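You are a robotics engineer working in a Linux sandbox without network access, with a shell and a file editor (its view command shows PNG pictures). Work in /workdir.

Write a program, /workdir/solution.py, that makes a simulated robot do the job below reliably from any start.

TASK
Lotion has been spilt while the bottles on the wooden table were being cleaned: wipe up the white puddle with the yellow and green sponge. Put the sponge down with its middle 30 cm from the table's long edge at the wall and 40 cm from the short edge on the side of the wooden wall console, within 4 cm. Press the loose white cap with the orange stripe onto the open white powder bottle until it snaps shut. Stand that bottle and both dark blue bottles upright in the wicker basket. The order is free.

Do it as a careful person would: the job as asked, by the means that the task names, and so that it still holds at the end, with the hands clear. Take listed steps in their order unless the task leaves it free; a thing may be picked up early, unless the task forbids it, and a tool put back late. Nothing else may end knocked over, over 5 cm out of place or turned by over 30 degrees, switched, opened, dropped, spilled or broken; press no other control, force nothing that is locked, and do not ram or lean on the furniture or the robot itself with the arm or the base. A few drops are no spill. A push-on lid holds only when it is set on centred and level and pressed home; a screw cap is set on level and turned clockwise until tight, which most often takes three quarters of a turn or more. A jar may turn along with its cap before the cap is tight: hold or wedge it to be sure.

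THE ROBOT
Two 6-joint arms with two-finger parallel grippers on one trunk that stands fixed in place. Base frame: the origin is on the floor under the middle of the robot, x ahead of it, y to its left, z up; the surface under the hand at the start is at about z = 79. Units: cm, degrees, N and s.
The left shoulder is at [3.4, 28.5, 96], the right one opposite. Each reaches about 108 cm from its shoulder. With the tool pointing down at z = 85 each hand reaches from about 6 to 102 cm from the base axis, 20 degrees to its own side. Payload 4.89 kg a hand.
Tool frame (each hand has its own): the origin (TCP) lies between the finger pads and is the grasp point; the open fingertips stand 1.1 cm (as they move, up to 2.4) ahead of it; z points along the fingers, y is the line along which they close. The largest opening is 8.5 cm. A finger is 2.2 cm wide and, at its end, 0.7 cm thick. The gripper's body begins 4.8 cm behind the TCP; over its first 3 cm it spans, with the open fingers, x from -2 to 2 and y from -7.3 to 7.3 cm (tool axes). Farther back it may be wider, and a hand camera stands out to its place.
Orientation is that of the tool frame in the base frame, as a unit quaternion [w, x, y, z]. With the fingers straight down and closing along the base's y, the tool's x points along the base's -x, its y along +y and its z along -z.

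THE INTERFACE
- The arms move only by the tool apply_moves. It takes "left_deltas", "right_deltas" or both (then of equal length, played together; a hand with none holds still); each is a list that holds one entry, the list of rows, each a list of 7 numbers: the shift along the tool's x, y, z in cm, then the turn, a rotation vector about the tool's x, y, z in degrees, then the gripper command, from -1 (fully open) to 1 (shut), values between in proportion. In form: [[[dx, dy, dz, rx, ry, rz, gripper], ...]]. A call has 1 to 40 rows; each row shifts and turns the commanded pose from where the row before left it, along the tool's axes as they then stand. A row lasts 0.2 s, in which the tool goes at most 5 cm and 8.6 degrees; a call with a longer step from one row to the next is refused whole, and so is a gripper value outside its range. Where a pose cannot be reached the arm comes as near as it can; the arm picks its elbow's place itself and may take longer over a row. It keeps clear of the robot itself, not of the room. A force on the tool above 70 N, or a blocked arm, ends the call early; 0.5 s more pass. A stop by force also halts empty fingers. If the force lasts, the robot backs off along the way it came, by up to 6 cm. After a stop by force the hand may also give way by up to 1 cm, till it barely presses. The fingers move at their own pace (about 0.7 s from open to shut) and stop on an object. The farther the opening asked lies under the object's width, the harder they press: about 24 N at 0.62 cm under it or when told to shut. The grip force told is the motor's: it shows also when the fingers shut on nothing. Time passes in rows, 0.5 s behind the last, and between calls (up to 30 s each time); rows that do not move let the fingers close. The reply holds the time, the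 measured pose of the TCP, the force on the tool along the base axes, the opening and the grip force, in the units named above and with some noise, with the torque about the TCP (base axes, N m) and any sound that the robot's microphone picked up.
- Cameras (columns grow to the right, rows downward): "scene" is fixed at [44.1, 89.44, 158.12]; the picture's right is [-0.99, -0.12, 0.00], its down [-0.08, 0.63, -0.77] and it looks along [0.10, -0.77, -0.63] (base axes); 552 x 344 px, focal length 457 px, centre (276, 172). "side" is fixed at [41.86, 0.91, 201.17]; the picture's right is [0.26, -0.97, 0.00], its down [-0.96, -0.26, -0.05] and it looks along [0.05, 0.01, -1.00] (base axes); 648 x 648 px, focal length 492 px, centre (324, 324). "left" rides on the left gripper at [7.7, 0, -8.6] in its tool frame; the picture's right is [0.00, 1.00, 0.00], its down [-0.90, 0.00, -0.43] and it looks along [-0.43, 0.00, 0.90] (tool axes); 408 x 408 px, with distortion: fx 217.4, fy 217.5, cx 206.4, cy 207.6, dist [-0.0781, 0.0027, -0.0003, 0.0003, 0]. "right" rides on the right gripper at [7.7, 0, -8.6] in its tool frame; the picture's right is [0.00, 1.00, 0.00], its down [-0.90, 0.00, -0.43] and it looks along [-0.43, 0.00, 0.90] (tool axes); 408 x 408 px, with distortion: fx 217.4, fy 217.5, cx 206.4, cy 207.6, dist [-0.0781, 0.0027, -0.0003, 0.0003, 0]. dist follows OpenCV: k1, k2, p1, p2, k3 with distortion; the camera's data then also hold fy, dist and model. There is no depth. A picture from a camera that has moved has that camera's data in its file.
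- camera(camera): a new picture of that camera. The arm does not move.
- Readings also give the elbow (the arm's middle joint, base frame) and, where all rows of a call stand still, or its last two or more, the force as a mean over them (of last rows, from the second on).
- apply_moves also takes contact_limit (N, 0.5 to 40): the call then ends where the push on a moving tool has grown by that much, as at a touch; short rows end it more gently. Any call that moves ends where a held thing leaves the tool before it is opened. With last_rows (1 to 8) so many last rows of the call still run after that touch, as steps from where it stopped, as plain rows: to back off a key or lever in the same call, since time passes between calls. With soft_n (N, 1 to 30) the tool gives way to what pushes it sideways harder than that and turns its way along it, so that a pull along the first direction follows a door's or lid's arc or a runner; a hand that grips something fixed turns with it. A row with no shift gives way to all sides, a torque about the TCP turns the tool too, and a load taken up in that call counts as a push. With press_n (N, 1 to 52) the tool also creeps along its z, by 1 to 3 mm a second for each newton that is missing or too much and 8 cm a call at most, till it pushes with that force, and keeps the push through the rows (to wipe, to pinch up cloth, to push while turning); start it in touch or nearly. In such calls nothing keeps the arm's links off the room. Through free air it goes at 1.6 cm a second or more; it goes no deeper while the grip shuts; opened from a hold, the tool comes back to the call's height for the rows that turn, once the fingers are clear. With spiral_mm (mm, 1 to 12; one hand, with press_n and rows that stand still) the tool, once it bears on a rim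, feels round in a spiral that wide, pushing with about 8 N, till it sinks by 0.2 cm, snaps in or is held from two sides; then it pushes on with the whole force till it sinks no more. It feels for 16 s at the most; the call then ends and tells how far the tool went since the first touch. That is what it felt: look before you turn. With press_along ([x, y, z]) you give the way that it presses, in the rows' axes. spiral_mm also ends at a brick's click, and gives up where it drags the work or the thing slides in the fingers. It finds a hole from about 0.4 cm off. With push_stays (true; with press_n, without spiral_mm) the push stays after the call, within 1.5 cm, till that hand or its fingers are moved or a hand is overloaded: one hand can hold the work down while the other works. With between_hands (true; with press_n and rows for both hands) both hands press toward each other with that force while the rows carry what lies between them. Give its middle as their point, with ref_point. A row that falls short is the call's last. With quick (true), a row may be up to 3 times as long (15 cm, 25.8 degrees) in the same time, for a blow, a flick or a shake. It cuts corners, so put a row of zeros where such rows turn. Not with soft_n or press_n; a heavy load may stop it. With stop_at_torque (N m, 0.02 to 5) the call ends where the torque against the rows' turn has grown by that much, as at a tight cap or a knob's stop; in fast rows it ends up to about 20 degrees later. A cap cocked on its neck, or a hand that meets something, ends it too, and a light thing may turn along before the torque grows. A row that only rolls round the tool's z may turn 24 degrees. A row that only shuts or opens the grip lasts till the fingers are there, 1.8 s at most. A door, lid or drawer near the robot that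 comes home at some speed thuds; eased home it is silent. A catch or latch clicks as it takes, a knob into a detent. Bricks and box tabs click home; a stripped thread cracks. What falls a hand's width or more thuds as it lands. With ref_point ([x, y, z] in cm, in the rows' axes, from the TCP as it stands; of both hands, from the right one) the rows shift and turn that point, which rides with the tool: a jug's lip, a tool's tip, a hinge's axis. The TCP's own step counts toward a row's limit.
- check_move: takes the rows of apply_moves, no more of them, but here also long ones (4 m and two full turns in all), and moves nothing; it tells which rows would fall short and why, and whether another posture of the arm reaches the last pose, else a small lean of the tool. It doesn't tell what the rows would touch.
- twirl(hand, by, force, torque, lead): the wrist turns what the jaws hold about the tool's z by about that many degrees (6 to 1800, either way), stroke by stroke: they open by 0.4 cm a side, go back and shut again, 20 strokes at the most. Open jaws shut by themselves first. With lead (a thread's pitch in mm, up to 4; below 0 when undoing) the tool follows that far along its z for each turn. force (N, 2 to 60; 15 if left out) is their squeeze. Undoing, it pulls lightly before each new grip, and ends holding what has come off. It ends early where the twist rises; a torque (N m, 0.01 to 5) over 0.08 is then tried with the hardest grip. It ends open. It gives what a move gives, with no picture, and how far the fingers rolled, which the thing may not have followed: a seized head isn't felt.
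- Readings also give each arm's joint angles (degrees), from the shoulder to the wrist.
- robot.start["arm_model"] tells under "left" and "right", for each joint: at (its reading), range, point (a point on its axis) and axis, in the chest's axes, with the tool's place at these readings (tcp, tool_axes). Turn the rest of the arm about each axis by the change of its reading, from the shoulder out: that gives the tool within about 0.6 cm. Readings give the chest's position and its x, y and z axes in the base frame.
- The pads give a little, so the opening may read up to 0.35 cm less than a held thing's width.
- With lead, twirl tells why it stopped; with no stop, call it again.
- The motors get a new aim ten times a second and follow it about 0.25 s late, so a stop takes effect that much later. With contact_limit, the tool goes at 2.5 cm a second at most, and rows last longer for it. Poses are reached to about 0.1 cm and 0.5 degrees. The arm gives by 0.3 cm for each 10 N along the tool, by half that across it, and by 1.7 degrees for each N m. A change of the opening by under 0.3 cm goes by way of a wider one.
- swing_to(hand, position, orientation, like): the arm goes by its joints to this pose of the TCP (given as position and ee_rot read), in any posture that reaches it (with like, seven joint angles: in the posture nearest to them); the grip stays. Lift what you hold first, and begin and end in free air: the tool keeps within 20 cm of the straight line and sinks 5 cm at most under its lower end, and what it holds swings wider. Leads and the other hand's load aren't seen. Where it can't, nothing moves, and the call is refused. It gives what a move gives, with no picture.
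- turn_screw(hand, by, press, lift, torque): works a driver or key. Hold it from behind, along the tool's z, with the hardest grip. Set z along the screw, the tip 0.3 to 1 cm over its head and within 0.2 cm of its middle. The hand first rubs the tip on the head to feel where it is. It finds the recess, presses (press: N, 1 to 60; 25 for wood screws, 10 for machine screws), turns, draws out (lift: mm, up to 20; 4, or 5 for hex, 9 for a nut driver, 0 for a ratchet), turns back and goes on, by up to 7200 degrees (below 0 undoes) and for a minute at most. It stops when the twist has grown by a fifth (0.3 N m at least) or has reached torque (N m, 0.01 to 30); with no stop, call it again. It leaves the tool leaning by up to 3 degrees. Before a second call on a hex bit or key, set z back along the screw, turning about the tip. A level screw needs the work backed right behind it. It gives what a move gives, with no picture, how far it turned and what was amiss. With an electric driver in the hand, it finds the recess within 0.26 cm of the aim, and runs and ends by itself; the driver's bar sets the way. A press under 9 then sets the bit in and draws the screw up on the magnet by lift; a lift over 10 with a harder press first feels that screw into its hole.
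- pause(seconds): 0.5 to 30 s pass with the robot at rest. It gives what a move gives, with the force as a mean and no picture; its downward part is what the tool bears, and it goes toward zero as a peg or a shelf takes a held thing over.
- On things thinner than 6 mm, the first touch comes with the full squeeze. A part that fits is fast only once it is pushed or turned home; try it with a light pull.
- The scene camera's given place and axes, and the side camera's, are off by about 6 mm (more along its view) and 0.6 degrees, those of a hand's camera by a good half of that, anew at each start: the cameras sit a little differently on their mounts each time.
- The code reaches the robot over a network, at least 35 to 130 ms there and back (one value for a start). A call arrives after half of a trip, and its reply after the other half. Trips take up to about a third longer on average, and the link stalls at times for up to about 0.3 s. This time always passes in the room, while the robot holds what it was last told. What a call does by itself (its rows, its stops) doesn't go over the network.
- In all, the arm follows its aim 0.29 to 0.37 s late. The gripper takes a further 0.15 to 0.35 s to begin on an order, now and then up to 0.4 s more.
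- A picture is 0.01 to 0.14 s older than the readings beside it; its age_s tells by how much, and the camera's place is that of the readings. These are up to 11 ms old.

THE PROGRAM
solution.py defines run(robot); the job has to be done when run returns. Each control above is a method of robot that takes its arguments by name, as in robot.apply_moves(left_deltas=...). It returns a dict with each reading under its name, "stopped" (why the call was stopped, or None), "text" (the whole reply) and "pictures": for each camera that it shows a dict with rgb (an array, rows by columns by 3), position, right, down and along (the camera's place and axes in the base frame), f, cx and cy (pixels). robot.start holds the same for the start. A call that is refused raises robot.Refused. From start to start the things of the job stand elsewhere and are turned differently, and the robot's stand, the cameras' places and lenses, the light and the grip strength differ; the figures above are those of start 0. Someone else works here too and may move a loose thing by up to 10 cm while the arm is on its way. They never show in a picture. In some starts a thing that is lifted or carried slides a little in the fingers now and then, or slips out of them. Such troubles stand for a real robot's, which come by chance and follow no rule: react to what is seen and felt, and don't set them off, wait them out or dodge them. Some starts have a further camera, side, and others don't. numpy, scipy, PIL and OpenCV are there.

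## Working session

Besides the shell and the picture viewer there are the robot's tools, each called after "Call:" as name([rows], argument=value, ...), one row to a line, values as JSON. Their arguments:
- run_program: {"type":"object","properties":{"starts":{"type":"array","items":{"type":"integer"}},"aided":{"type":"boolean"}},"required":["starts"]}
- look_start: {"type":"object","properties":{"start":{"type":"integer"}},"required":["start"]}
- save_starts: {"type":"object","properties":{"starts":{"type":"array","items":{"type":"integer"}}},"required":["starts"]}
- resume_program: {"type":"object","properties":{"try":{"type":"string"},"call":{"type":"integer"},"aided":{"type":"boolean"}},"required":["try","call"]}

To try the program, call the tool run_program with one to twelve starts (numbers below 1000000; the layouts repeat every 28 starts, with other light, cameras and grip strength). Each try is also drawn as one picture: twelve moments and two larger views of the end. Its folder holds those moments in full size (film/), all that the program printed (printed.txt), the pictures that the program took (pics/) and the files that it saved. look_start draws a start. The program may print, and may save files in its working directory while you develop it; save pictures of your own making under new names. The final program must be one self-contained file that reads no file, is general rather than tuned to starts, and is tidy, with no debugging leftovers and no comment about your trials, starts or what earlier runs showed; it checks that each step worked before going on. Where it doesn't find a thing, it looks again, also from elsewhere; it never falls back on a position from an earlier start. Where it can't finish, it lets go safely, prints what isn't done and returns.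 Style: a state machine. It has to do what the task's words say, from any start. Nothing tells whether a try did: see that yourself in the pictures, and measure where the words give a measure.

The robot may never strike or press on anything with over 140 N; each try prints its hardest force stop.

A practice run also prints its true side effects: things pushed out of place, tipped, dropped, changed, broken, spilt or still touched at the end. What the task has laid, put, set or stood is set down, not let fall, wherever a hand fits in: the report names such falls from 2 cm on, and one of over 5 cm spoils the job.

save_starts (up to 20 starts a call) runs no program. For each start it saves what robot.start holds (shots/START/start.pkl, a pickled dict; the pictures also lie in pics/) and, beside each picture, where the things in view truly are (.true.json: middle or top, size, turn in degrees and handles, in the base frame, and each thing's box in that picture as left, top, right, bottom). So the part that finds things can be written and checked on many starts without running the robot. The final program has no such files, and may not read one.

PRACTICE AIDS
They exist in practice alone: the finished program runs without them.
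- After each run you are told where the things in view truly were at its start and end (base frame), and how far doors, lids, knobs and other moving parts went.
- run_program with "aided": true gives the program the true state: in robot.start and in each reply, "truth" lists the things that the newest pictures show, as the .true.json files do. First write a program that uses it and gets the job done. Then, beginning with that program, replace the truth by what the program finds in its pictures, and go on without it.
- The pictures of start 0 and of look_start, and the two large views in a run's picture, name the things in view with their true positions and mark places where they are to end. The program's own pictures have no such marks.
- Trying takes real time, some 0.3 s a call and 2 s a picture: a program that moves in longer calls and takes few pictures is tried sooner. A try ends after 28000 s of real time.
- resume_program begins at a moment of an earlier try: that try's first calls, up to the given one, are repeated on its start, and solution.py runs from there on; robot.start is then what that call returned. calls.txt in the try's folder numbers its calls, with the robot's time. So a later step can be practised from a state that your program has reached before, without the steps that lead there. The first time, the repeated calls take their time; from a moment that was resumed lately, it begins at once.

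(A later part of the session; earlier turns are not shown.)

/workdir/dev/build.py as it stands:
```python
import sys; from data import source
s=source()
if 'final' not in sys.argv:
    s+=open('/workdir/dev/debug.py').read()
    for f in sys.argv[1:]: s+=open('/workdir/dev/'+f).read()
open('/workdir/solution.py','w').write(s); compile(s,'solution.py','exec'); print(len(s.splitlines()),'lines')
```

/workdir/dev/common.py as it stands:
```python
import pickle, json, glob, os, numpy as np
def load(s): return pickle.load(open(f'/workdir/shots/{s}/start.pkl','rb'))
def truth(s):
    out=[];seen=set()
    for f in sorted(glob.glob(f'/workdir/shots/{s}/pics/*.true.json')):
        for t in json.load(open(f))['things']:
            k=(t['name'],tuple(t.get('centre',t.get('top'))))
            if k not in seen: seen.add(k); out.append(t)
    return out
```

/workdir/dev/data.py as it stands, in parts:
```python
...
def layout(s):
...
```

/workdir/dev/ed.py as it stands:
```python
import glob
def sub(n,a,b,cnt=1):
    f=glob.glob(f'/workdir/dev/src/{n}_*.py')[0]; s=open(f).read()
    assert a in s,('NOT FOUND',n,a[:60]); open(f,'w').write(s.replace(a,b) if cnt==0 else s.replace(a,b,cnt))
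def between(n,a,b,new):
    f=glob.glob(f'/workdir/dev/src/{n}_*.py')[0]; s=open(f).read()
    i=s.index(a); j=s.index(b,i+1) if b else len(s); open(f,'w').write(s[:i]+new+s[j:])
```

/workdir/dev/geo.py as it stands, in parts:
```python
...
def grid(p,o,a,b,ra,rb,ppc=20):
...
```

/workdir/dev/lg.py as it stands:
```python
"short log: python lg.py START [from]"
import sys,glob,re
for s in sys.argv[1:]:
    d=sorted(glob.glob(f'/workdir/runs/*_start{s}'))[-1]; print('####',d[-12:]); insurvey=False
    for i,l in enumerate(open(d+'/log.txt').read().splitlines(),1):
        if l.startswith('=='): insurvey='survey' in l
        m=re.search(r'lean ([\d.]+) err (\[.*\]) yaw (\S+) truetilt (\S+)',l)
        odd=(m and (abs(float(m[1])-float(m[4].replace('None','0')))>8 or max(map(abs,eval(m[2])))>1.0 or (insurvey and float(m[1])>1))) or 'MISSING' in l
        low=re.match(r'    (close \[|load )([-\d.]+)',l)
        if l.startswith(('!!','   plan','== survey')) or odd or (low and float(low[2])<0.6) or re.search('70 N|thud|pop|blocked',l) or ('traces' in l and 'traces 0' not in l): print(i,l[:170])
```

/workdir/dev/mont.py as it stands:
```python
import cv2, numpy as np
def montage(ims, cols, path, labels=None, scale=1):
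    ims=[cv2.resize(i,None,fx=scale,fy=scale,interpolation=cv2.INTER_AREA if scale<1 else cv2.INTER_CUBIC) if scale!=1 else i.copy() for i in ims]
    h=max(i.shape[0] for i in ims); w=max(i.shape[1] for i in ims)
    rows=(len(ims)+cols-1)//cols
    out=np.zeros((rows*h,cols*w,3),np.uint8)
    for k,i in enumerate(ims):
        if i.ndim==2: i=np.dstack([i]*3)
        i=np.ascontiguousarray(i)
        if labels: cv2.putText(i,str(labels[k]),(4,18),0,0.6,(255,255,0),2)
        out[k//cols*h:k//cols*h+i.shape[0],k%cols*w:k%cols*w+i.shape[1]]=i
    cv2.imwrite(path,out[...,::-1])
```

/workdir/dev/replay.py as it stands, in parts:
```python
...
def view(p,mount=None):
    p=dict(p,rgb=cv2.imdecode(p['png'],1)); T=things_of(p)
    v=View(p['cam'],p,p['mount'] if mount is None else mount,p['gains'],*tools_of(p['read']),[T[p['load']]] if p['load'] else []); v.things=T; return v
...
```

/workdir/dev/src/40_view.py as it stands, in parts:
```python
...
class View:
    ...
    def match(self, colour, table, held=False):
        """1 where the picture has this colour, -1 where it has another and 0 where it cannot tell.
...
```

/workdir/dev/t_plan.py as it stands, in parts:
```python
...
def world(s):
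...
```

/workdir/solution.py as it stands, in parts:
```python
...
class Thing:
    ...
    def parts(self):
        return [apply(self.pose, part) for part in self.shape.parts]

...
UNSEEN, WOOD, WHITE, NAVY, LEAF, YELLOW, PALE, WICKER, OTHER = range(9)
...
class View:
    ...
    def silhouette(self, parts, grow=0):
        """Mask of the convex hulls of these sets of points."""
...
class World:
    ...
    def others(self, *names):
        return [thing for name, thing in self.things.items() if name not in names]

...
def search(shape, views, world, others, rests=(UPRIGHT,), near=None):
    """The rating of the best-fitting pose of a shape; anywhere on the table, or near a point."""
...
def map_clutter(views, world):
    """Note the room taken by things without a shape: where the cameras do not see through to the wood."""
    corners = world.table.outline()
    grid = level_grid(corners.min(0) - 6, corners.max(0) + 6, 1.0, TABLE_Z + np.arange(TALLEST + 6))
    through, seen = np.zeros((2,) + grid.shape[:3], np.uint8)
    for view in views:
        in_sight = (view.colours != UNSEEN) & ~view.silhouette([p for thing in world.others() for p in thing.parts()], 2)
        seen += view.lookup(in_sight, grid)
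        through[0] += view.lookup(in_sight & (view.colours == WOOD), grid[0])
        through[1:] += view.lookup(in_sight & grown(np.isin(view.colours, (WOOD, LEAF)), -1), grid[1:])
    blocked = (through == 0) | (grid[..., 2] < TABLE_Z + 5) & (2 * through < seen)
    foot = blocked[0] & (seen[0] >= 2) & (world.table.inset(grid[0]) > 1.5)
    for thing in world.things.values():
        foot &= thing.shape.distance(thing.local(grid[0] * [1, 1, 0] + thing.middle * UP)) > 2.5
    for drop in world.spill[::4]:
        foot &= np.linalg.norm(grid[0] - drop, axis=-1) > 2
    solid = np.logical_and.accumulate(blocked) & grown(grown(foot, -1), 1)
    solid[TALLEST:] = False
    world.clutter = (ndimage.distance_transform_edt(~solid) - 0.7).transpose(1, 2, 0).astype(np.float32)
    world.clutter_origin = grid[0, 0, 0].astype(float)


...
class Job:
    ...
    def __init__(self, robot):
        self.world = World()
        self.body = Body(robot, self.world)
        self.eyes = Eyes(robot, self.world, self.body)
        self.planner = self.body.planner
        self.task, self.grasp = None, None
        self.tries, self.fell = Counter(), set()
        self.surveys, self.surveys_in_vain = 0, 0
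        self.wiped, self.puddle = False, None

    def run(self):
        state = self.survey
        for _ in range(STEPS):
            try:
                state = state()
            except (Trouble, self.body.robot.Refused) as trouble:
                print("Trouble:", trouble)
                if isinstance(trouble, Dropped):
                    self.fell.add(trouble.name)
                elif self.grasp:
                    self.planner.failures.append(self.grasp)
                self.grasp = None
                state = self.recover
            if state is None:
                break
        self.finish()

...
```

Call:
run_program(starts=[414,422,120,107,203,460,461,462,463,464,465,471], aided=true)

```text
start 414: the program ran to its end; ended at 355 s after 195 calls; force stops 0; side effects: none; picture: runs/026_start414/film.png
truly, at the start (base frame, cm): sponge middle [42.1, -22.4, 80.6]; wooden table top [65.0, 15.0, 79.0], turned -90.0 degrees; powder bottle middle [83.0, 30.0, 86.3], turned -161.0 degrees; wicker basket middle [41.7, 32.0, 84.5], turned 157.0 degrees; lotion bottle middle [81.9, 16.8, 88.4], turned 98.0 degrees; lotion bottle middle [90.9, -39.6, 88.4], turned 151.0 degrees; bottle cap middle [81.9, 16.8, 97.5], turned 98.0 degrees; flip lid middle [88.5, 20.8, 96.9], turned to -0.0 degrees (shut 0.0, open 150.0); nail brush middle [75.0, 47.0, 80.7], turned -20.0 degrees; wet wipe middle [50.1, -39.5, 82.6], its own corners [[44.1, -36.8, 81.6], [56.2, -38.3, 81.6], [56.6, -34.7, 82.7], [45.4, -35.7, 83.1]], 47% lying open; lotion bottle middle [88.5, 20.8, 87.7], turned -90.0 degrees; bottle cap middle [72.0, 12.0, 81.0], turned -90.0 degrees; wet wipes pack middle [49.7, -40.8, 81.2], turned -7.0 degrees; wipes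 lid middle [48.9, -47.1, 84.5], turned to 163.2 degrees (shut 0.0, open 172.0)
truly, at the end (base frame, cm): sponge middle [74.3, -19.7, 80.6]; wooden table top [65.0, 15.0, 79.0], turned -90.0 degrees; powder bottle middle [41.7, 32.1, 87.1], turned -112.0 degrees; wicker basket middle [41.7, 32.0, 84.5], turned 157.0 degrees; lotion bottle middle [50.3, 28.2, 89.2], turned 66.0 degrees; lotion bottle middle [33.2, 35.8, 89.2], turned -114.0 degrees; bottle cap middle [50.3, 28.2, 98.3], turned 66.0 degrees; bottle cap middle [33.2, 35.8, 98.3], turned -114.0 degrees; bottle cap middle [41.7, 32.1, 94.8], turned 68.0 degrees
truly, parts that move: flip lid turns from 0 (shut) to 150 (open) degrees: -0 at the start, -0 to -0 on the way, -0 at the end; wipes lid turns from 0 (shut) to 172 (open) degrees: 163.2 at the start, 163.2 to 163.2 on the way, 163.2 at the end
The job is done.
calls 195 t 354.2 cpu 26

start 422: the program ran to its end; ended at 365 s after 179 calls; force stops 0; side effects: none; picture: runs/026_start422/film.png
truly, at the start (base frame, cm): sponge middle [30.6, -13.7, 80.6]; wooden table top [60.0, 10.0, 79.0], turned -90.0 degrees; powder bottle middle [74.7, -3.3, 86.3], turned 113.0 degrees; wicker basket middle [40.0, 12.3, 84.5], turned -25.0 degrees; lotion bottle middle [81.2, 9.1, 88.4], turned -66.0 degrees; lotion bottle middle [87.7, -26.7, 88.4], turned 131.0 degrees; bottle cap middle [81.2, 9.1, 97.5], turned -66.0 degrees; bottle cap middle [67.0, 7.0, 81.0], turned -90.0 degrees; flip lid middle [88.5, 25.2, 96.9], turned to -0.0 degrees (shut 0.0, open 150.0); nail brush middle [70.0, 42.0, 80.7], turned -20.0 degrees; wet wipe middle [45.1, -44.5, 82.6], its own corners [[39.1, -41.8, 81.6], [51.2, -43.3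, 81.6], [51.6, -39.7, 82.7], [40.4, -40.7, 83.1]], 47% lying open
truly, at the end (base frame, cm): sponge middle [69.8, -24.8, 80.6]; wooden table top [60.0, 10.0, 79.0], turned -90.0 degrees; powder bottle middle [39.9, 12.5, 87.1], turned -129.0 degrees; wicker basket middle [40.0, 12.3, 84.5], turned -25.0 degrees; lotion bottle middle [48.6, 8.3, 89.2], turned 66.0 degrees; lotion bottle middle [31.3, 16.2, 89.2], turned -113.0 degrees; wipes lid middle [43.9, -52.1, 84.5], turned to 163.2 degrees (shut 0.0, open 172.0)
truly, parts that move: flip lid turns from 0 (shut) to 150 (open) degrees: -0 at the start, -0 to -0 on the way, -0 at the end; wipes lid turns from 0 (shut) to 172 (open) degrees: 163.2 at the start, 163.2 to 163.2 on the way, 163.2 at the end
The job is done.
calls 179 t 364.5 cpu 25

start 120: the program ran to its end; ended at 359 s after 211 calls; force stops 0; side effects: none; picture: runs/026_start120/film.png
truly, at the start (base frame, cm): sponge middle [39.9, -15.8, 80.6]; wooden table top [60.0, 15.0, 79.0], turned -90.0 degrees; powder bottle middle [78.5, 26.8, 86.3], turned -101.0 degrees; wicker basket middle [41.1, 32.0, 84.5], turned -156.0 degrees; lotion bottle middle [78.1, -3.1, 88.4], turned -7.0 degrees; lotion bottle middle [89.1, -23.5, 88.4], turned -32.0 degrees; bottle cap middle [78.1, -3.1, 97.5], turned -7.0 degrees; bottle cap middle [89.1, -23.5, 97.5], turned -32.0 degrees; flip lid middle [91.0, 30.2, 96.9], turned to -0.0 degrees (shut 0.0, open 150.0); nail brush middle [70.0, 47.0, 80.7], turned -20.0 degrees; lotion bottle middle [91.0, 30.2, 87.7], turned -90.0 degrees; wet wipe middle [45.1, -39.5, 82.6], its own corners [[39.1, -36.8, 81.6], [51.2, -38.3, 81.6], [51.6, -34.7, 82.7], [40.4,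 -35.7, 83.1]], 47% lying open; wet wipe middle [44.8, -39.8, 81.5], its own corners [[38.5, -40.0, 81.6], [50.8, -41.7, 81.7], [50.2, -46.5, 81.5], [37.9, -45.1, 81.5]], 66% lying open; wet wipes pack middle [44.7, -40.8, 81.2], turned -7.0 degrees; wet wipe middle [44.6, -41.8, 81.5], its own corners [[38.5, -40.0, 81.6], [50.8, -41.5, 81.6], [51.4, -36.6, 81.4], [39.1, -35.0, 81.4]], 67% lying open; lid middle [91.0, 50.0, 83.8], turned -60.0 degrees
truly, at the end (base frame, cm): sponge middle [69.4, -19.7, 80.6]; wooden table top [60.0, 15.0, 79.0], turned -90.0 degrees; powder bottle middle [41.1, 31.8, 87.1], turned 128.0 degrees; wicker basket middle [41.1, 32.0, 84.5], turned -156.0 degrees; lotion bottle middle [49.9, 35.7, 89.2], turned -66.0 degrees; lotion bottle middle [32.1, 28.1, 89.2], turned 119.0 degrees; bottle cap middle [49.9, 35.7, 98.3], turned -66.0 degrees; bottle cap middle [41.1, 31.8, 94.8], turned -51.0 degrees; wipes lid middle [43.9, -47.1, 84.5], turned to 163.2 degrees (shut 0.0, open 172.0)
truly, parts that move: flip lid turns from 0 (shut) to 150 (open) degrees: -0 at the start, -0 to -0 on the way, -0 at the end; wipes lid turns from 0 (shut) to 172 (open) degrees: 163.2 at the start, 163.2 to 163.2 on the way, 163.2 at the end
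The job is done.
calls 211 t 358.7 cpu 32

start 107: the program ran to its end; ended at 478 s after 214 calls; force stops 0; side effects: none; picture: runs/026_start107/film.png
truly, at the start (base frame, cm): sponge middle [36.2, -4.4, 80.6]; wooden table top [60.0, 10.0, 79.0], turned -90.0 degrees; powder bottle middle [71.9, 22.1, 86.3], turned 18.0 degrees; wicker basket middle [28.6, 48.3, 84.5], turned 90.0 degrees; lotion bottle middle [79.1, 11.0, 88.4], turned 70.0 degrees; lotion bottle middle [76.5, -2.2, 88.4], turned 65.0 degrees; bottle cap middle [76.5, -2.2, 97.5], turned 65.0 degrees; flip lid middle [83.5, 31.2, 96.9], turned to -0.0 degrees (shut 0.0, open 150.0); bottle cap middle [79.1, 11.0, 97.5], turned 70.0 degrees; nail brush middle [70.0, 42.0, 80.7], turned -20.0 degrees; lotion bottle middle [83.5, 31.2, 87.7], turned -90.0 degrees; bottle cap middle [67.0, 7.0, 81.0], turned -90.0 degrees; wet wipe middle [45.1, -44.5, 82.6], its own corners [[39.1, -41.8, 81.6], [51.2, -43.2, 81.6], [51.6, -39.7, 82.7], [40.4, -40.7, 83.1]], 47% lying open
truly, at the end (base frame, cm): sponge middle [69.9, -24.6, 80.6]; wooden table top [60.0, 10.0, 79.0], turned -90.0 degrees; powder bottle middle [28.0, 56.2, 87.1], turned 103.0 degrees; wicker basket middle [28.6, 48.3, 84.5], turned 90.0 degrees; lotion bottle middle [28.7, 46.9, 89.2], turned 121.0 degrees; lotion bottle middle [28.4, 38.6, 89.2], turned -179.0 degrees; wipes lid middle [43.9, -52.1, 84.5], turned to 163.2 degrees (shut 0.0, open 172.0); bottle cap middle [28.7, 46.9, 98.3], turned 121.0 degrees; bottle cap middle [28.4, 38.6, 98.3], turned -179.0 degrees
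truly, parts that move: flip lid turns from 0 (shut) to 150 (open) degrees: -0 at the start, -0 to -0 on the way, -0 at the end; wipes lid turns from 0 (shut) to 172 (open) degrees: 163.2 at the start, 163.2 to 163.2 on the way, 163.2 at the end
The job is done.
calls 214 t 477.1 cpu 121

start 203: the program ran to its end; ended at 335 s after 196 calls; force stops 0; side effects: none; picture: runs/026_start203/film.png
truly, at the start (base frame, cm): sponge middle [43.3, -18.0, 80.6]; wooden table top [60.0, 10.0, 79.0], turned -90.0 degrees; powder bottle middle [80.4, 13.9, 86.3], turned 56.0 degrees; wicker basket middle [39.9, 17.0, 84.5], turned 135.0 degrees; lotion bottle middle [91.3, 6.6, 88.4], turned 164.0 degrees; lotion bottle middle [96.6, -29.4, 88.4], turned -60.0 degrees; bottle cap middle [67.0, 7.0, 81.0], turned -90.0 degrees; flip lid middle [89.3, 25.2, 96.9], turned to -0.0 degrees (shut 0.0, open 150.0); wet wipe middle [45.1, -44.5, 82.6], its own corners [[39.1, -41.8, 81.6], [51.2, -43.3, 81.6], [51.6, -39.7, 82.7], [40.4, -40.7, 83.1]], 47% lying open; nail brush middle [70.0, 42.0, 80.7], turned -20.0 degrees
truly, at the end (base frame, cm): sponge middle [69.2, -24.6, 80.6]; powder bottle middle [40.1, 17.0, 87.1], turned 30.0 degrees; wicker basket middle [39.9, 17.0, 84.5], turned 135.0 degrees; lotion bottle middle [33.4, 23.8, 89.2], turned -135.0 degrees; lotion bottle middle [46.9, 10.1, 89.2], turned 46.0 degrees; wipes lid middle [43.9, -52.1, 84.5], turned to 163.2 degrees (shut 0.0, open 172.0)
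truly, parts that move: flip lid turns from 0 (shut) to 150 (open) degrees: -0 at the start, -0 to -0 on the way, -0 at the end; wipes lid turns from 0 (shut) to 172 (open) degrees: 163.2 at the start, 163.2 to 163.2 on the way, 163.2 at the end
The job is done.
calls 196 t 334.5 cpu 18

start 460: the program ran to its end; ended at 414 s after 214 calls; force stops 0; side effects: none; picture: runs/026_start460/film.png
truly, at the start (base frame, cm): sponge middle [37.1, -28.0, 80.6]; wooden table top [60.0, 10.0, 79.0], turned -90.0 degrees; powder bottle middle [85.0, -7.5, 86.3], turned -142.0 degrees; wicker basket middle [35.2, 0.4, 84.5], turned 95.0 degrees; lotion bottle middle [68.2, -1.8, 88.4], turned -180.0 degrees; lotion bottle middle [96.4, -13.6, 88.4], turned -105.0 degrees; bottle cap middle [68.2, -1.8, 97.5], turned -180.0 degrees; wet wipe middle [45.1, -44.5, 82.6], its own corners [[39.1, -41.8, 81.6], [51.2, -43.3, 81.6], [51.6, -39.7, 82.7], [40.4, -40.7, 83.1]], 47% lying open; wet wipe middle [44.6, -46.8, 81.5], its own corners [[38.5, -45.0, 81.6], [50.8, -46.5, 81.6], [51.4, -41.6, 81.4], [39.1, -40.0, 81.4]], 67% lying open; wet wipes pack middle [44.7, -45.8, 81.2], turned -7.0 degrees; wipes lid middle [43.9, -52.1, 84.5], turned to 163.2 degrees (shut 0.0, open 172.0)
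truly, at the end (base frame, cm): sponge middle [69.7, -24.8, 80.6]; wooden table top [60.0, 10.0, 79.0], turned -90.0 degrees; powder bottle middle [35.0, 0.2, 87.1], turned -174.0 degrees; wicker basket middle [35.2, 0.4, 84.5], turned 95.0 degrees; lotion bottle middle [34.2, 9.8, 89.2], turned -175.0 degrees; lotion bottle middle [35.9, -9.0, 89.2], turned 4.0 degrees; wipes lid middle [43.9, -52.1, 84.5], turned to 163.2 degrees (shut 0.0, open 172.0)
truly, parts that move: wipes lid turns from 0 (shut) to 172 (open) degrees: 163.2 at the start, 163.2 to 163.2 on the way, 163.2 at the end; flip lid turns from 0 (shut) to 150 (open) degrees: -0 at the start, -0 to -0 on the way, -0 at the end
The job is done.
calls 214 t 413.6 cpu 24

start 461: the program ran to its end; ended at 351 s after 195 calls; force stops 0; side effects: none; picture: runs/026_start461/film.png
truly, at the start (base frame, cm): sponge middle [38.4, -14.1, 80.6]; wooden table top [60.0, 10.0, 79.0], turned -90.0 degrees; powder bottle middle [75.7, -4.2, 86.3], turned 170.0 degrees; wicker basket middle [38.2, 30.1, 84.5], turned -96.0 degrees; lotion bottle middle [95.7, 0.8, 88.4], turned -85.0 degrees; lotion bottle middle [82.3, -15.9, 88.4], turned -71.0 degrees; bottle cap middle [82.3, -15.9, 97.5], turned -71.0 degrees; flip lid middle [83.5, 22.1, 96.9], turned to -0.0 degrees (shut 0.0, open 150.0); wet wipe middle [45.1, -44.5, 82.6], its own corners [[39.1, -41.8, 81.6], [51.2, -43.3, 81.6], [51.6, -39.7, 82.7], [40.4, -40.7, 83.1]], 47% lying open; wet wipe middle [44.8, -44.8, 81.5], its own corners [[38.5, -45.0, 81.6], [50.8, -46.7, 81.7], [50.2, -51.5, 81.5], [37.9, -50.1, 81.5]], 66% lying open; bottle cap middle [67.0, 7.0, 81.0], turned -90.0 degrees; wet wipe middle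 [44.6, -46.8, 81.5], its own corners [[38.5, -45.0, 81.6], [50.8, -46.5, 81.6], [51.4, -41.6, 81.4], [39.1, -40.0, 81.4]], 67% lying open; wet wipes pack middle [44.7, -45.8, 81.2], turned -7.0 degrees; lotion bottle middle [83.5, 22.1, 87.7], turned -90.0 degrees; wipes lid middle [43.9, -52.1, 84.5], turned to 163.2 degrees (shut 0.0, open 172.0); nail brush middle [70.0, 42.0, 80.7], turned -20.0 degrees
truly, at the end (base frame, cm): sponge middle [69.8, -24.8, 80.6]; wooden table top [60.0, 10.0, 79.0], turned -90.0 degrees; powder bottle middle [38.4, 30.0, 87.1], turned 175.0 degrees; wicker basket middle [38.2, 30.1, 84.5], turned -96.0 degrees; lotion bottle middle [37.0, 20.7, 89.2], turned -6.0 degrees; lotion bottle middle [39.5, 39.6, 89.2], turned -5.0 degrees; bottle cap middle [39.5, 39.6, 98.3], turned -5.0 degrees; wipes lid middle [43.9, -52.1, 84.5], turned to 163.2 degrees (shut 0.0, open 172.0)
truly, parts that move: flip lid turns from 0 (shut) to 150 (open) degrees: -0 at the start, -0 to -0 on the way, -0 at the end; wipes lid turns from 0 (shut) to 172 (open) degrees: 163.2 at the start, 163.2 to 163.2 on the way, 163.2 at the end
The job is done.
calls 195 t 350.4 cpu 30

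start 462: the program ran to its end; ended at 334 s after 195 calls; force stops 0; side effects: none; picture: runs/026_start462/film.png
truly, at the start (base frame, cm): sponge middle [35.4, -23.3, 80.6]; wooden table top [60.0, 5.0, 79.0], turned -90.0 degrees; powder bottle middle [79.8, 25.5, 86.3], turned -119.0 degrees; wicker basket middle [46.9, 8.6, 84.5], turned 88.0 degrees; lotion bottle middle [91.0, 2.3, 88.4], turned -36.0 degrees; lotion bottle middle [81.6, -30.6, 88.4], turned 99.0 degrees; bottle cap middle [81.6, -30.6, 97.5], turned 99.0 degrees; wet wipe middle [45.1, -49.5, 82.6], its own corners [[39.1, -46.8, 81.6], [51.2, -48.2, 81.6], [51.6, -44.7, 82.7], [40.4, -45.7, 83.1]], 47% lying open; wet wipe middle [44.8, -49.8, 81.5], its own corners [[38.5, -50.0, 81.6], [50.8, -51.7, 81.7], [50.2, -56.5, 81.5], [37.9, -55.1, 81.5]], 66% lying open; wet wipe middle [44.6, -51.8, 81.5], its own corners [[38.5, -50.0, 81.6], [50.9, -51.5, 81.6], [51.4, -46.6, 81.4], [39.1, -45.0, 81.4]], 67% lying open; wipes lid middle [43.9, -57.1, 84.5], turned to 163.2 degrees (shut 0.0, open 172.0); wet wipes pack middle [44.7, -50.8, 81.2], turned -7.0 degrees; flip lid middle [89.3, 20.2, 96.9], turned to -0.0 degrees (shut 0.0, open 150.0)
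truly, at the end (base frame, cm): sponge middle [69.8, -29.7, 80.6]; wooden table top [60.0, 5.0, 79.0], turned -90.0 degrees; powder bottle middle [46.8, 8.5, 87.1], turned 179.0 degrees; wicker basket middle [46.9, 8.6, 84.5], turned 88.0 degrees; lotion bottle middle [47.3, 18.2, 89.2], turned 1.0 degrees; lotion bottle middle [46.5, -1.0, 89.2], turned 180.0 degrees; wipes lid middle [43.9, -57.1, 84.5], turned to 163.2 degrees (shut 0.0, open 172.0); bottle cap middle [47.3, 18.2, 98.3], turned 1.0 degrees
truly, parts that move: wipes lid turns from 0 (shut) to 172 (open) degrees: 163.2 at the start, 163.2 to 163.2 on the way, 163.2 at the end; flip lid turns from 0 (shut) to 150 (open) degrees: -0 at the start, -0 to -0 on the way, -0 at the end
The job is done.
calls 195 t 334.1 cpu 18

start 463: the program ran to its end; ended at 371 s after 199 calls; force stops 0; side effects: none; picture: runs/026_start463/film.png
truly, at the start (base frame, cm): sponge middle [44.0, -19.6, 80.6]; wooden table top [65.0, 10.0, 79.0], turned -90.0 degrees; powder bottle middle [85.1, -8.2, 86.3], turned 149.0 degrees; wicker basket middle [44.0, 32.2, 84.5], turned 165.0 degrees; lotion bottle middle [83.3, 5.5, 88.4], turned -58.0 degrees; lotion bottle middle [102.1, -31.0, 88.4], turned 74.0 degrees; bottle cap middle [83.3, 5.5, 97.5], turned -58.0 degrees; wet wipe middle [50.1, -44.5, 82.6], its own corners [[44.1, -41.8, 81.6], [56.2, -43.3, 81.6], [56.6, -39.7, 82.7], [45.4, -40.7, 83.1]], 47% lying open; bottle cap middle [72.0, 7.0, 81.0], turned -90.0 degrees
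truly, at the end (base frame, cm): sponge middle [74.4, -24.7, 80.6]; wooden table top [65.0, 10.0, 79.0], turned -90.0 degrees; powder bottle middle [44.2, 32.0, 87.1], turned -117.0 degrees; wicker basket middle [44.0, 32.2, 84.5], turned 165.0 degrees; lotion bottle middle [34.6, 34.4, 89.2], turned 81.0 degrees; lotion bottle middle [52.8, 29.8, 89.2], turned 75.0 degrees; bottle cap middle [34.6, 34.4, 98.3], turned 81.0 degrees; wipes lid middle [48.9, -52.1, 84.5], turned to 163.2 degrees (shut 0.0, open 172.0)
truly, parts that move: flip lid turns from 0 (shut) to 150 (open) degrees: -0 at the start, -0 to -0 on the way, -0 at the end; spray bottle trigger turns from 0 (shut) to 20 (open) degrees: -0 at the start, -0 to -0 on the way, -0 at the end; wipes lid turns from 0 (shut) to 172 (open) degrees: 163.2 at the start, 163.2 to 163.2 on the way, 163.2 at the end
The job is done.
calls 199 t 370.5 cpu 25

start 464: the program ran to its end; ended at 354 s after 181 calls; force stops 0; side effects: none; picture: runs/026_start464/film.png
truly, at the start (base frame, cm): sponge middle [52.7, -27.0, 80.6]; wooden table top [70.0, 10.0, 79.0], turned -90.0 degrees; powder bottle middle [86.0, 20.8, 86.3], turned -145.0 degrees; wicker basket middle [45.6, 22.5, 84.5], turned 32.0 degrees; lotion bottle middle [101.1, 11.6, 88.4], turned 27.0 degrees; lotion bottle middle [83.7, -9.6, 88.4], turned 54.0 degrees; bottle cap middle [77.0, 7.0, 81.0], turned -90.0 degrees
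truly, at the end (base frame, cm): sponge middle [79.3, -24.2, 80.6]; wooden table top [70.0, 10.0, 79.0], turned -90.0 degrees; powder bottle middle [45.6, 22.7, 87.1], turned 121.0 degrees; wicker basket middle [45.6, 22.5, 84.5], turned 32.0 degrees; lotion bottle middle [53.5, 27.5, 89.2], turned 122.0 degrees; lotion bottle middle [37.8, 17.3, 89.2], turned 123.0 degrees; wipes lid middle [53.9, -52.1, 84.5], turned to 163.2 degrees (shut 0.0, open 172.0)
truly, parts that move: flip lid turns from 0 (shut) to 150 (open) degrees: -0 at the start, -0 to -0 on the way, -0 at the end; wipes lid turns from 0 (shut) to 172 (open) degrees: 163.2 at the start, 163.2 to 163.2 on the way, 163.2 at the end
The job is done.
calls 181 t 353.8 cpu 24

start 465: the program ran to its end; ended at 386 s after 207 calls; force stops 0; side effects: none; picture: runs/026_start465/film.png
truly, at the start (base frame, cm): sponge middle [45.2, -21.6, 80.6]; wooden table top [65.0, 10.0, 79.0], turned -90.0 degrees; powder bottle middle [76.4, -1.7, 86.3], turned -161.0 degrees; wicker basket middle [36.3, 18.6, 84.5], turned -76.0 degrees; lotion bottle middle [97.4, 7.7, 88.4], turned 43.0 degrees; lotion bottle middle [98.2, -2.5, 88.4], turned 1.0 degrees; wet wipe middle [50.1, -44.5, 82.6], its own corners [[44.1, -41.8, 81.6], [56.2, -43.3, 81.6], [56.6, -39.7, 82.7], [45.4, -40.7, 83.1]], 47% lying open; wet wipe middle [49.6, -46.8, 81.5], its own corners [[43.5, -45.0, 81.6], [55.8, -46.5, 81.6], [56.4, -41.6, 81.4], [44.1, -40.0, 81.4]], 67% lying open; wet wipes pack middle [49.7, -45.8, 81.2], turned -7.0 degrees; wipes lid middle [48.9, -52.1, 84.5], turned to 163.2 degrees (shut 0.0, open 172.0)
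truly, at the end (base frame, cm): sponge middle [74.3, -24.7, 80.6]; wooden table top [65.0, 10.0, 79.0], turned -90.0 degrees; powder bottle middle [36.3, 18.5, 87.1], turned -165.0 degrees; wicker basket middle [36.3, 18.6, 84.5], turned -76.0 degrees; lotion bottle middle [34.0, 28.0, 89.2], turned -166.0 degrees; lotion bottle middle [38.6, 9.5, 89.2], turned 12.0 degrees; wipes lid middle [48.9, -52.1, 84.5], turned to 163.2 degrees (shut 0.0, open 172.0)
truly, parts that move: wipes lid turns from 0 (shut) to 172 (open) degrees: 163.2 at the start, 163.2 to 163.2 on the way, 163.2 at the end; flip lid turns from 0 (shut) to 150 (open) degrees: -0 at the start, -0 to -0 on the way, -0 at the end
The job is done.
calls 207 t 386.0 cpu 27

start 471: the program ran to its end; ended at 468 s after 211 calls; force stops 0; side effects: none; picture: runs/026_start471/film.png
truly, at the start (base frame, cm): sponge middle [36.2, -4.4, 80.6]; wooden table top [60.0, 10.0, 79.0], turned -90.0 degrees; powder bottle middle [71.9, 22.1, 86.3], turned 18.0 degrees; wicker basket middle [28.6, 48.3, 84.5], turned 90.0 degrees; lotion bottle middle [79.1, 11.0, 88.4], turned 70.0 degrees; lotion bottle middle [76.5, -2.2, 88.4], turned 65.0 degrees; bottle cap middle [76.5, -2.2, 97.5], turned 65.0 degrees; bottle cap middle [79.1, 11.0, 97.5], turned 70.0 degrees; flip lid middle [83.5, 31.2, 96.9], turned to -0.0 degrees (shut 0.0, open 150.0); nail brush middle [70.0, 42.0, 80.7], turned -20.0 degrees; lotion bottle middle [83.5, 31.2, 87.7], turned -90.0 degrees; bottle cap middle [67.0, 7.0, 81.0], turned -90.0 degrees; wet wipe middle [45.1, -44.5, 82.6], its own corners [[39.1, -41.8, 81.6], [51.2, -43.2, 81.6], [51.6, -39.7, 82.7], [40.4, -40.7, 83.1]], 47%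 lying open
truly, at the end (base frame, cm): sponge middle [69.7, -24.3, 80.6]; wooden table top [60.0, 10.0, 79.0], turned -90.0 degrees; powder bottle middle [28.7, 56.3, 87.1], turned 107.0 degrees; wicker basket middle [28.6, 48.3, 84.5], turned 90.0 degrees; lotion bottle middle [28.8, 46.9, 89.2], turned 120.0 degrees; lotion bottle middle [28.4, 38.7, 89.2], turned -179.0 degrees; wipes lid middle [43.9, -52.1, 84.5], turned to 163.2 degrees (shut 0.0, open 172.0); bottle cap middle [28.8, 46.9, 98.3], turned 120.0 degrees; bottle cap middle [28.4, 38.7, 98.3], turned -179.0 degrees
truly, parts that move: flip lid turns from 0 (shut) to 150 (open) degrees: -0 at the start, -0 to -0 on the way, -0 at the end; wipes lid turns from 0 (shut) to 172 (open) degrees: 163.2 at the start, 163.2 to 163.2 on the way, 163.2 at the end
The job is done.
calls 211 t 467.6 cpu 120
```

```bash
cd /workdir/dev; python build.py final; cp ../solution.py solution_fallback2.py; python build.py; python t_slide.py | grep -E "^026|carries" | cut -c1-200; python lg.py 414 422 120 460 463 465 | cut -c1-130
```

```text
1921 lines
1981 lines
026_start120/ == put powder bottle gap0 3.99 dz 1.23 [(-1.2, 3.99), (-2.1, 4.05), (-2.1, 4.05), (-2.0, 4.05)]
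026_start120/ == put other blue bottle gap0 4.08 dz 1.16 [(-3.4, 3.95), (-2.4, 3.95)]
026_start120/ == put blue bottle gap0 4.09 dz 1.00 [(-2.9, 4.09), (-2.8, 3.93), (-2.1, 3.93), (-2.8, 3.93), (-2.5, 3.93)]
026_start203/ == put other blue bottle gap0 4.23 dz 0.38 [(-2.8, 3.98), (-2.3, 3.95), (-3.4, 3.95), (-1.7, 3.95)]
026_start414/ == put blue bottle gap0 4.47 dz 0.43 [(-3.2, 4.34), (-4.0, 4.28), (-3.0, 4.28), (-3.1, 4.28), (-2.0, 4.28)]
026_start460/ == put blue bottle gap0 4.49 dz 0.45 [(-3.4, 4.05), (-3.5, 4.05), (-2.9, 4.05), (-3.6, 4.05)]
026_start461/ == put powder bottle gap0 3.99 dz 0.58 [(-1.8, 3.99), (-1.4, 3.99), (-1.9, 3.99), (-1.6, 3.99)]
026_start461/ == put other blue bottle gap0 4.43 dz 0.18 [(-4.1, 4.4), (-3.0, 4.25), (-3.2, 4.25), (-2.4, 4.25)]
026_start461/ == put blue bottle gap0 4.47 dz 0.26 [(-3.0, 4.4), (-3.1, 4.27), (-3.5, 4.27), (-1.3, 4.26)]
423 carries in 80 runs
#### 026_start414
1 == survey 
40    plan powder bottle put left 1.2 [19.0, 30.0, 0.0] 4.1
76    plan cap cap left 2.5 [-89.0, -0.0, 0.0] 4.1
109    plan blue bottle put left 0.5 [8.0, -0.0, 0.0] 4.1
147    plan other blue bottle put right 0.6 [1.0, 15.0, 0.0] 4.1
185    plan sponge wipe right 0.2 [-68.0, -0.0, 0.0] 6.4
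230 == survey 
#### 026_start422
1 == survey 
40    plan powder bottle put left 0.2 [-66.0, -0.0, 0.0] 4.1
72    plan cap cap left 0.2 [-90.0, -0.0, 0.0] 4.1
104    plan blue bottle put left 0.1 [-66.0, -0.0, 0.0] 4.1
136    plan other blue bottle put right 0.2 [-50.0, 15.0, 0.0] 4.1
171    plan sponge wipe right 0.3 [-17.0, -0.0, 0.0] 6.4
212 == survey 
#### 026_start120
1 == survey 
38    plan powder bottle put left 0.2 [80.0, -0.0, 0.0] 4.1
74    plan cap cap left 0.1 [-89.0, -0.0, 0.0] 4.1
109    plan other blue bottle put left 0.2 [-7.0, 15.0, 0.0] 4.1
134    plan other blue bottle put left 0.2 [-8.0, 15.0, -0.0] 4.1
169    plan blue bottle put right 0.1 [-32.0, 15.0, 0.0] 4.1
208    plan sponge wipe right 0.1 [87.0, -0.0, 0.0] 6.4
253 == survey 
#### 026_start460
1 == survey 
40    plan powder bottle put right 0.1 [37.0, 15.0, 0.0] 4.1
76    plan cap cap left 2.4 [-90.0, 15.0, 0.0] 4.1
112    plan blue bottle put right 0.8 [-15.0, 30.0, 0.0] 4.1
149    plan other blue bottle put left 0.1 [-0.0, -0.0, 0.0] 4.1
187    plan sponge wipe right 1.2 [-103.0, -0.0, 0.0] 6.4
217     traces 20 [57.4, -21.0, 79.0]
247 == survey 
#### 026_start463
1 == survey 
40    plan powder bottle put left 0.5 [-30.0, 15.0, 0.0] 4.1
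76    plan cap cap left 2.5 [-90.0, -0.0, 0.0] 4.1
110    plan blue bottle put left 0.1 [-59.0, 15.0, 0.0] 4.1
148    plan other blue bottle put right 0.8 [-1.0, 30.0, 0.0] 4.1
186    plan sponge wipe right 0.0 [-28.0, -0.0, 0.0] 6.4
231 == survey 
#### 026_start465
1 == survey 
38    plan powder bottle put left 0.1 [18.0, -0.0, 0.0] 4.1
74    plan cap cap left 0.1 [-90.0, -0.0, 0.0] 4.1
106    plan other blue bottle put right 0.9 [0.0, 45.0, 0.0] 4.1
145    plan blue bottle put left 0.9 [-31.0, 30.0, 0.0] 4.1
184    plan sponge wipe right 0.0 [-24.0, -0.0, 0.0] 6.4
213     traces 149 [62.3, -11.0, 79.0]
243 == survey 
```

```bash
cd /workdir/dev; cat > t_moved.py <<'E'
from data import *
import re
n=0
for f in sorted(glob.glob('/workdir/runs/0[12]*/log.txt')):
    s=int(f.split('start')[1].split('/')[0]); L,tab=layout(s); seen=set(); n+=1; txt=open(f).read()
    for l in txt.splitlines():
        if l.startswith('!!'): break
        k=re.match(r'== (put|cap|wipe|relay) (.*)',l)
        if k: seen.add(k[2])
        m=re.match(r'    ([a-z ]+) \[(.*?)\] yaw',l)
        if m and m[1] not in seen:
            p=np.array(eval(m[2])[:2]); kind=[w for w in ('blue','powder','green','cap','sponge','basket') if w in m[1]][0]
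            d=[np.hypot(*(p-[x,y])) for k,x,y,_ in L if k==kind]
            if d and min(d)>1.5: print(f[14:27],l[:100],round(min(d),1))
print(n)
E
python t_moved.py | head -20
```

```text
012_start107/     basket [33.3, 56.5, 84.5] yaw 88 lean 0.0 err [-0.02, -0.1, 0.0] yaw 0 truetilt 0 9.5
012_start117/     green bottle [96.3, 6.5, 88.4] yaw 101 lean 0.0  14.4
012_start117/     green bottle [96.3, 6.5, 88.4] yaw 101 lean 0.0  14.4
012_start117/     green bottle [96.3, 6.5, 88.4] yaw 101 lean 0.0  14.4
012_start117/     green bottle [96.3, 6.5, 88.4] yaw 101 lean 0.0  14.4
012_start117/     green bottle [96.3, 6.5, 88.4] yaw 101 lean 0.0  14.4
012_start117/     green bottle [96.3, 6.5, 88.4] yaw 101 lean 0.0  14.4
012_start117/     green bottle [96.3, 6.5, 88.4] yaw 101 lean 0.0  14.4
013_start100/     powder bottle [85.0, 22.3, 86.4] yaw 31 lean 0.0 err [-0.02, -0.06, 0.05] yaw -0 truetilt 0 1.8
013_start100/     powder bottle [85.0, 22.4, 86.4] yaw 30 lean 0.0 err [-0.02, -0.05, 0.05] yaw -1 truetilt 0 1.9
013_start100/     powder bottle [85.1, 22.3, 86.4] yaw 31 lean 0.0 err [0.02, -0.07, 0.05] yaw 0 truetilt 0 1.7
013_start100/     powder bottle [85.1, 22.3, 86.4] yaw 31 lean 0.0 err [0.02, -0.06, 0.05] yaw 0 truetilt 0 1.7
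013_start100/     powder bottle [85.2, 22.4, 86.4] yaw 31 lean 0.0 err [-0.06, -0.04, 0.05] yaw 0 truetilt 0 1.8
013_start100/     powder bottle [85.2, 22.4, 86.4] yaw 31 lean 0.0 err [-0.06, -0.04, 0.05] yaw 0 truetilt 0 1.8
97
```

```bash
cd /workdir/dev; grep -n "basket\|^==\|^!!\|plan" ../runs/012_start107/log.txt | head -24 | cut -c1-140; grep -n "basket\|^==\|^!!" ../runs/015_start107/log.txt | grep basket | head -3 | cut -c1-140;  grep -o "wicker basket middle [^;]*" ../runs/012_start107/*.txt | head -3
```

```text
1:== survey 
26:    basket [33.3, 56.5, 84.5] yaw 88 lean 0.0 err [-0.02, -0.1, 0.0] yaw 0 truetilt 0
34:   plan powder bottle put left 0.0 [18.0, -0.0, 0.0] 4.1
35:== take powder bottle
45:== put powder bottle
61:   plan cap cap left 0.7 [-90.0, -0.0, 0.0] 4.1
62:== take cap
73:== cap cap
76:!! cap the cap left the fingers
77:== recover cap
78:== survey cap
103:    basket [33.3, 56.5, 84.5] yaw 88 lean 0.0 err [-0.02, -0.1, 0.0] yaw 0 truetilt 0
111:   plan blue bottle put left 0.3 [-98.0, -0.0, 0.0] 4.1
112:== take blue bottle
123:== put blue bottle
140:   plan other blue bottle put left 0.2 [-94.0, -0.0, 0.0] 4.1
141:== take other blue bottle
153:== put other blue bottle
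169:   plan sponge wipe right 0.1 [-39.0, -0.0, 0.0] 6.4
170:== take sponge
182:== wipe sponge
226:== survey 
252:    basket [33.3, 56.5, 84.5] yaw 88 lean 0.0 err [-0.02, -0.1, 0.0] yaw 0 truetilt 0
260:== survey 
29:    basket [28.5, 48.3, 84.5] yaw 90 lean 0.0 err [-0.13, -0.03, 0.0] yaw 0 truetilt 0
125:    basket [28.5, 48.3, 84.5] yaw 90 lean 0.0 err [-0.13, -0.03, 0.0] yaw 0 truetilt 0
221:    basket [28.5, 48.3, 84.5] yaw 90 lean 0.0 err [-0.13, -0.03, 0.0] yaw 0 truetilt 0
```

```bash
cd /workdir/dev; python build.py final; awk 'length>120{print FILENAME": "FNR": "length": "$0}' src/*.py; python - <<'E'
import re,ast,collections
s=open('/workdir/solution.py').read(); t=ast.parse(s)
words=collections.Counter(re.findall(r'[A-Za-z_]\w*',s))
print('once:',[w for w in {n.name for n in ast.walk(t) if isinstance(n,(ast.FunctionDef,ast.ClassDef))}|{n.id for n in ast.walk(t) if isinstance(n,ast.Name)}|{n.attr for n in ast.walk(t) if isinstance(n,ast.Attribute) and isinstance(n.ctx,ast.Store)} if words[w]==1 and w not in dir(__builtins__)])
for f in ast.walk(t):
    if isinstance(f,ast.FunctionDef):
        st={n.id for n in ast.walk(f) if isinstance(n,ast.Name) and isinstance(n.ctx,ast.Store)}|{a.arg for a in f.args.args}
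        ld={n.id for n in ast.walk(f) if isinstance(n,ast.Name) and isinstance(n.ctx,ast.Load)}
        if st-ld-{'_','self'}: print(f.name,st-ld-{'_','self'})
at={n.attr for n in ast.walk(t) if isinstance(n,ast.Attribute) and isinstance(n.ctx,ast.Store)}-{n.attr for n in ast.walk(t) if isinstance(n,ast.Attribute) and isinstance(n.ctx,ast.Load)}
print('attrs never read',at)
print([l for l in s.splitlines() if re.search(r'truth|debug|TODO|trial|start \d|open\(|pickle',l)])
E
python build.py
```

```text
1921 lines
src/50_fit.py: 141: 122:     """How clearly the cap shows its stripe or its socket on top, where this pose has them; an upright one has neither."""
src/50_fit.py: 293: 121:         in_sight = (view.colours != UNSEEN) & ~view.silhouette([p for thing in world.others() for p in thing.parts()], 2)
src/60_plan.py: 273: 122:             yield [first] + [np.array([min(p[0], radius), p[1], max(p[2], height), *p[3:]]) for p in (first, end)] + [end]
once: []
attrs never read set()
[]
1981 lines
```

```bash
cd /workdir/dev; cat > e1.py <<'E'
from ed import *
sub(50,'''"""How clearly the cap shows its stripe or its socket on top, where this pose has them; an upright one has neither."""''','''"""How clearly the stripe or the socket shows on top, where this pose has them; an upright cap has neither."""''')
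sub(50,'''        in_sight = (view.colours != UNSEEN) & ~view.silhouette([p for thing in world.others() for p in thing.parts()], 2)
''','''        in_sight = (view.colours != UNSEEN) & ~view.silhouette(known, 2)
''')
sub(50,'''    through, seen = np.zeros((2,) + grid.shape[:3], np.uint8)
''','''    through, seen = np.zeros((2,) + grid.shape[:3], np.uint8)
    known = [part for thing in world.others() for part in thing.parts()]
''')
sub(60,'''            yield [first] + [np.array([min(p[0], radius), p[1], max(p[2], height), *p[3:]]) for p in (first, end)] + [end]
''','''            vias = [np.array([min(p[0], radius), p[1], max(p[2], height), *p[3:]]) for p in (first, end)]
            yield [first, *vias, end]
''')
sub(80,'''        self.wiped, self.puddle = False, None
''','''        self.wiped, self.puddle = False, None
        # A refused call, or a fit or plan that breaks down on odd pictures, is met like any other trouble.
        self.troubles = (Trouble, robot.Refused, LookupError, ValueError, cv2.error)
''')
sub(80,"except (Trouble, self.body.robot.Refused) as trouble:","except self.troubles as trouble:",0)
E
python e1.py; python build.py final; awk 'length>120' ../solution.py; python -c "import numpy as np; print(np.linalg.LinAlgError.__mro__)"; md5sum ../solution.py; tail -5 ../solution.py
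```

```text
1925 lines
(<class 'numpy.linalg.LinAlgError'>, <class 'ValueError'>, <class 'Exception'>, <class 'BaseException'>, <class 'object'>)
5bef54f9dd251c7985c02e7edb70977d  ../solution.py
        print("Not done: %s." % "; ".join(undone) if undone else "The job is done.")


def run(robot):
    Job(robot).run()
```

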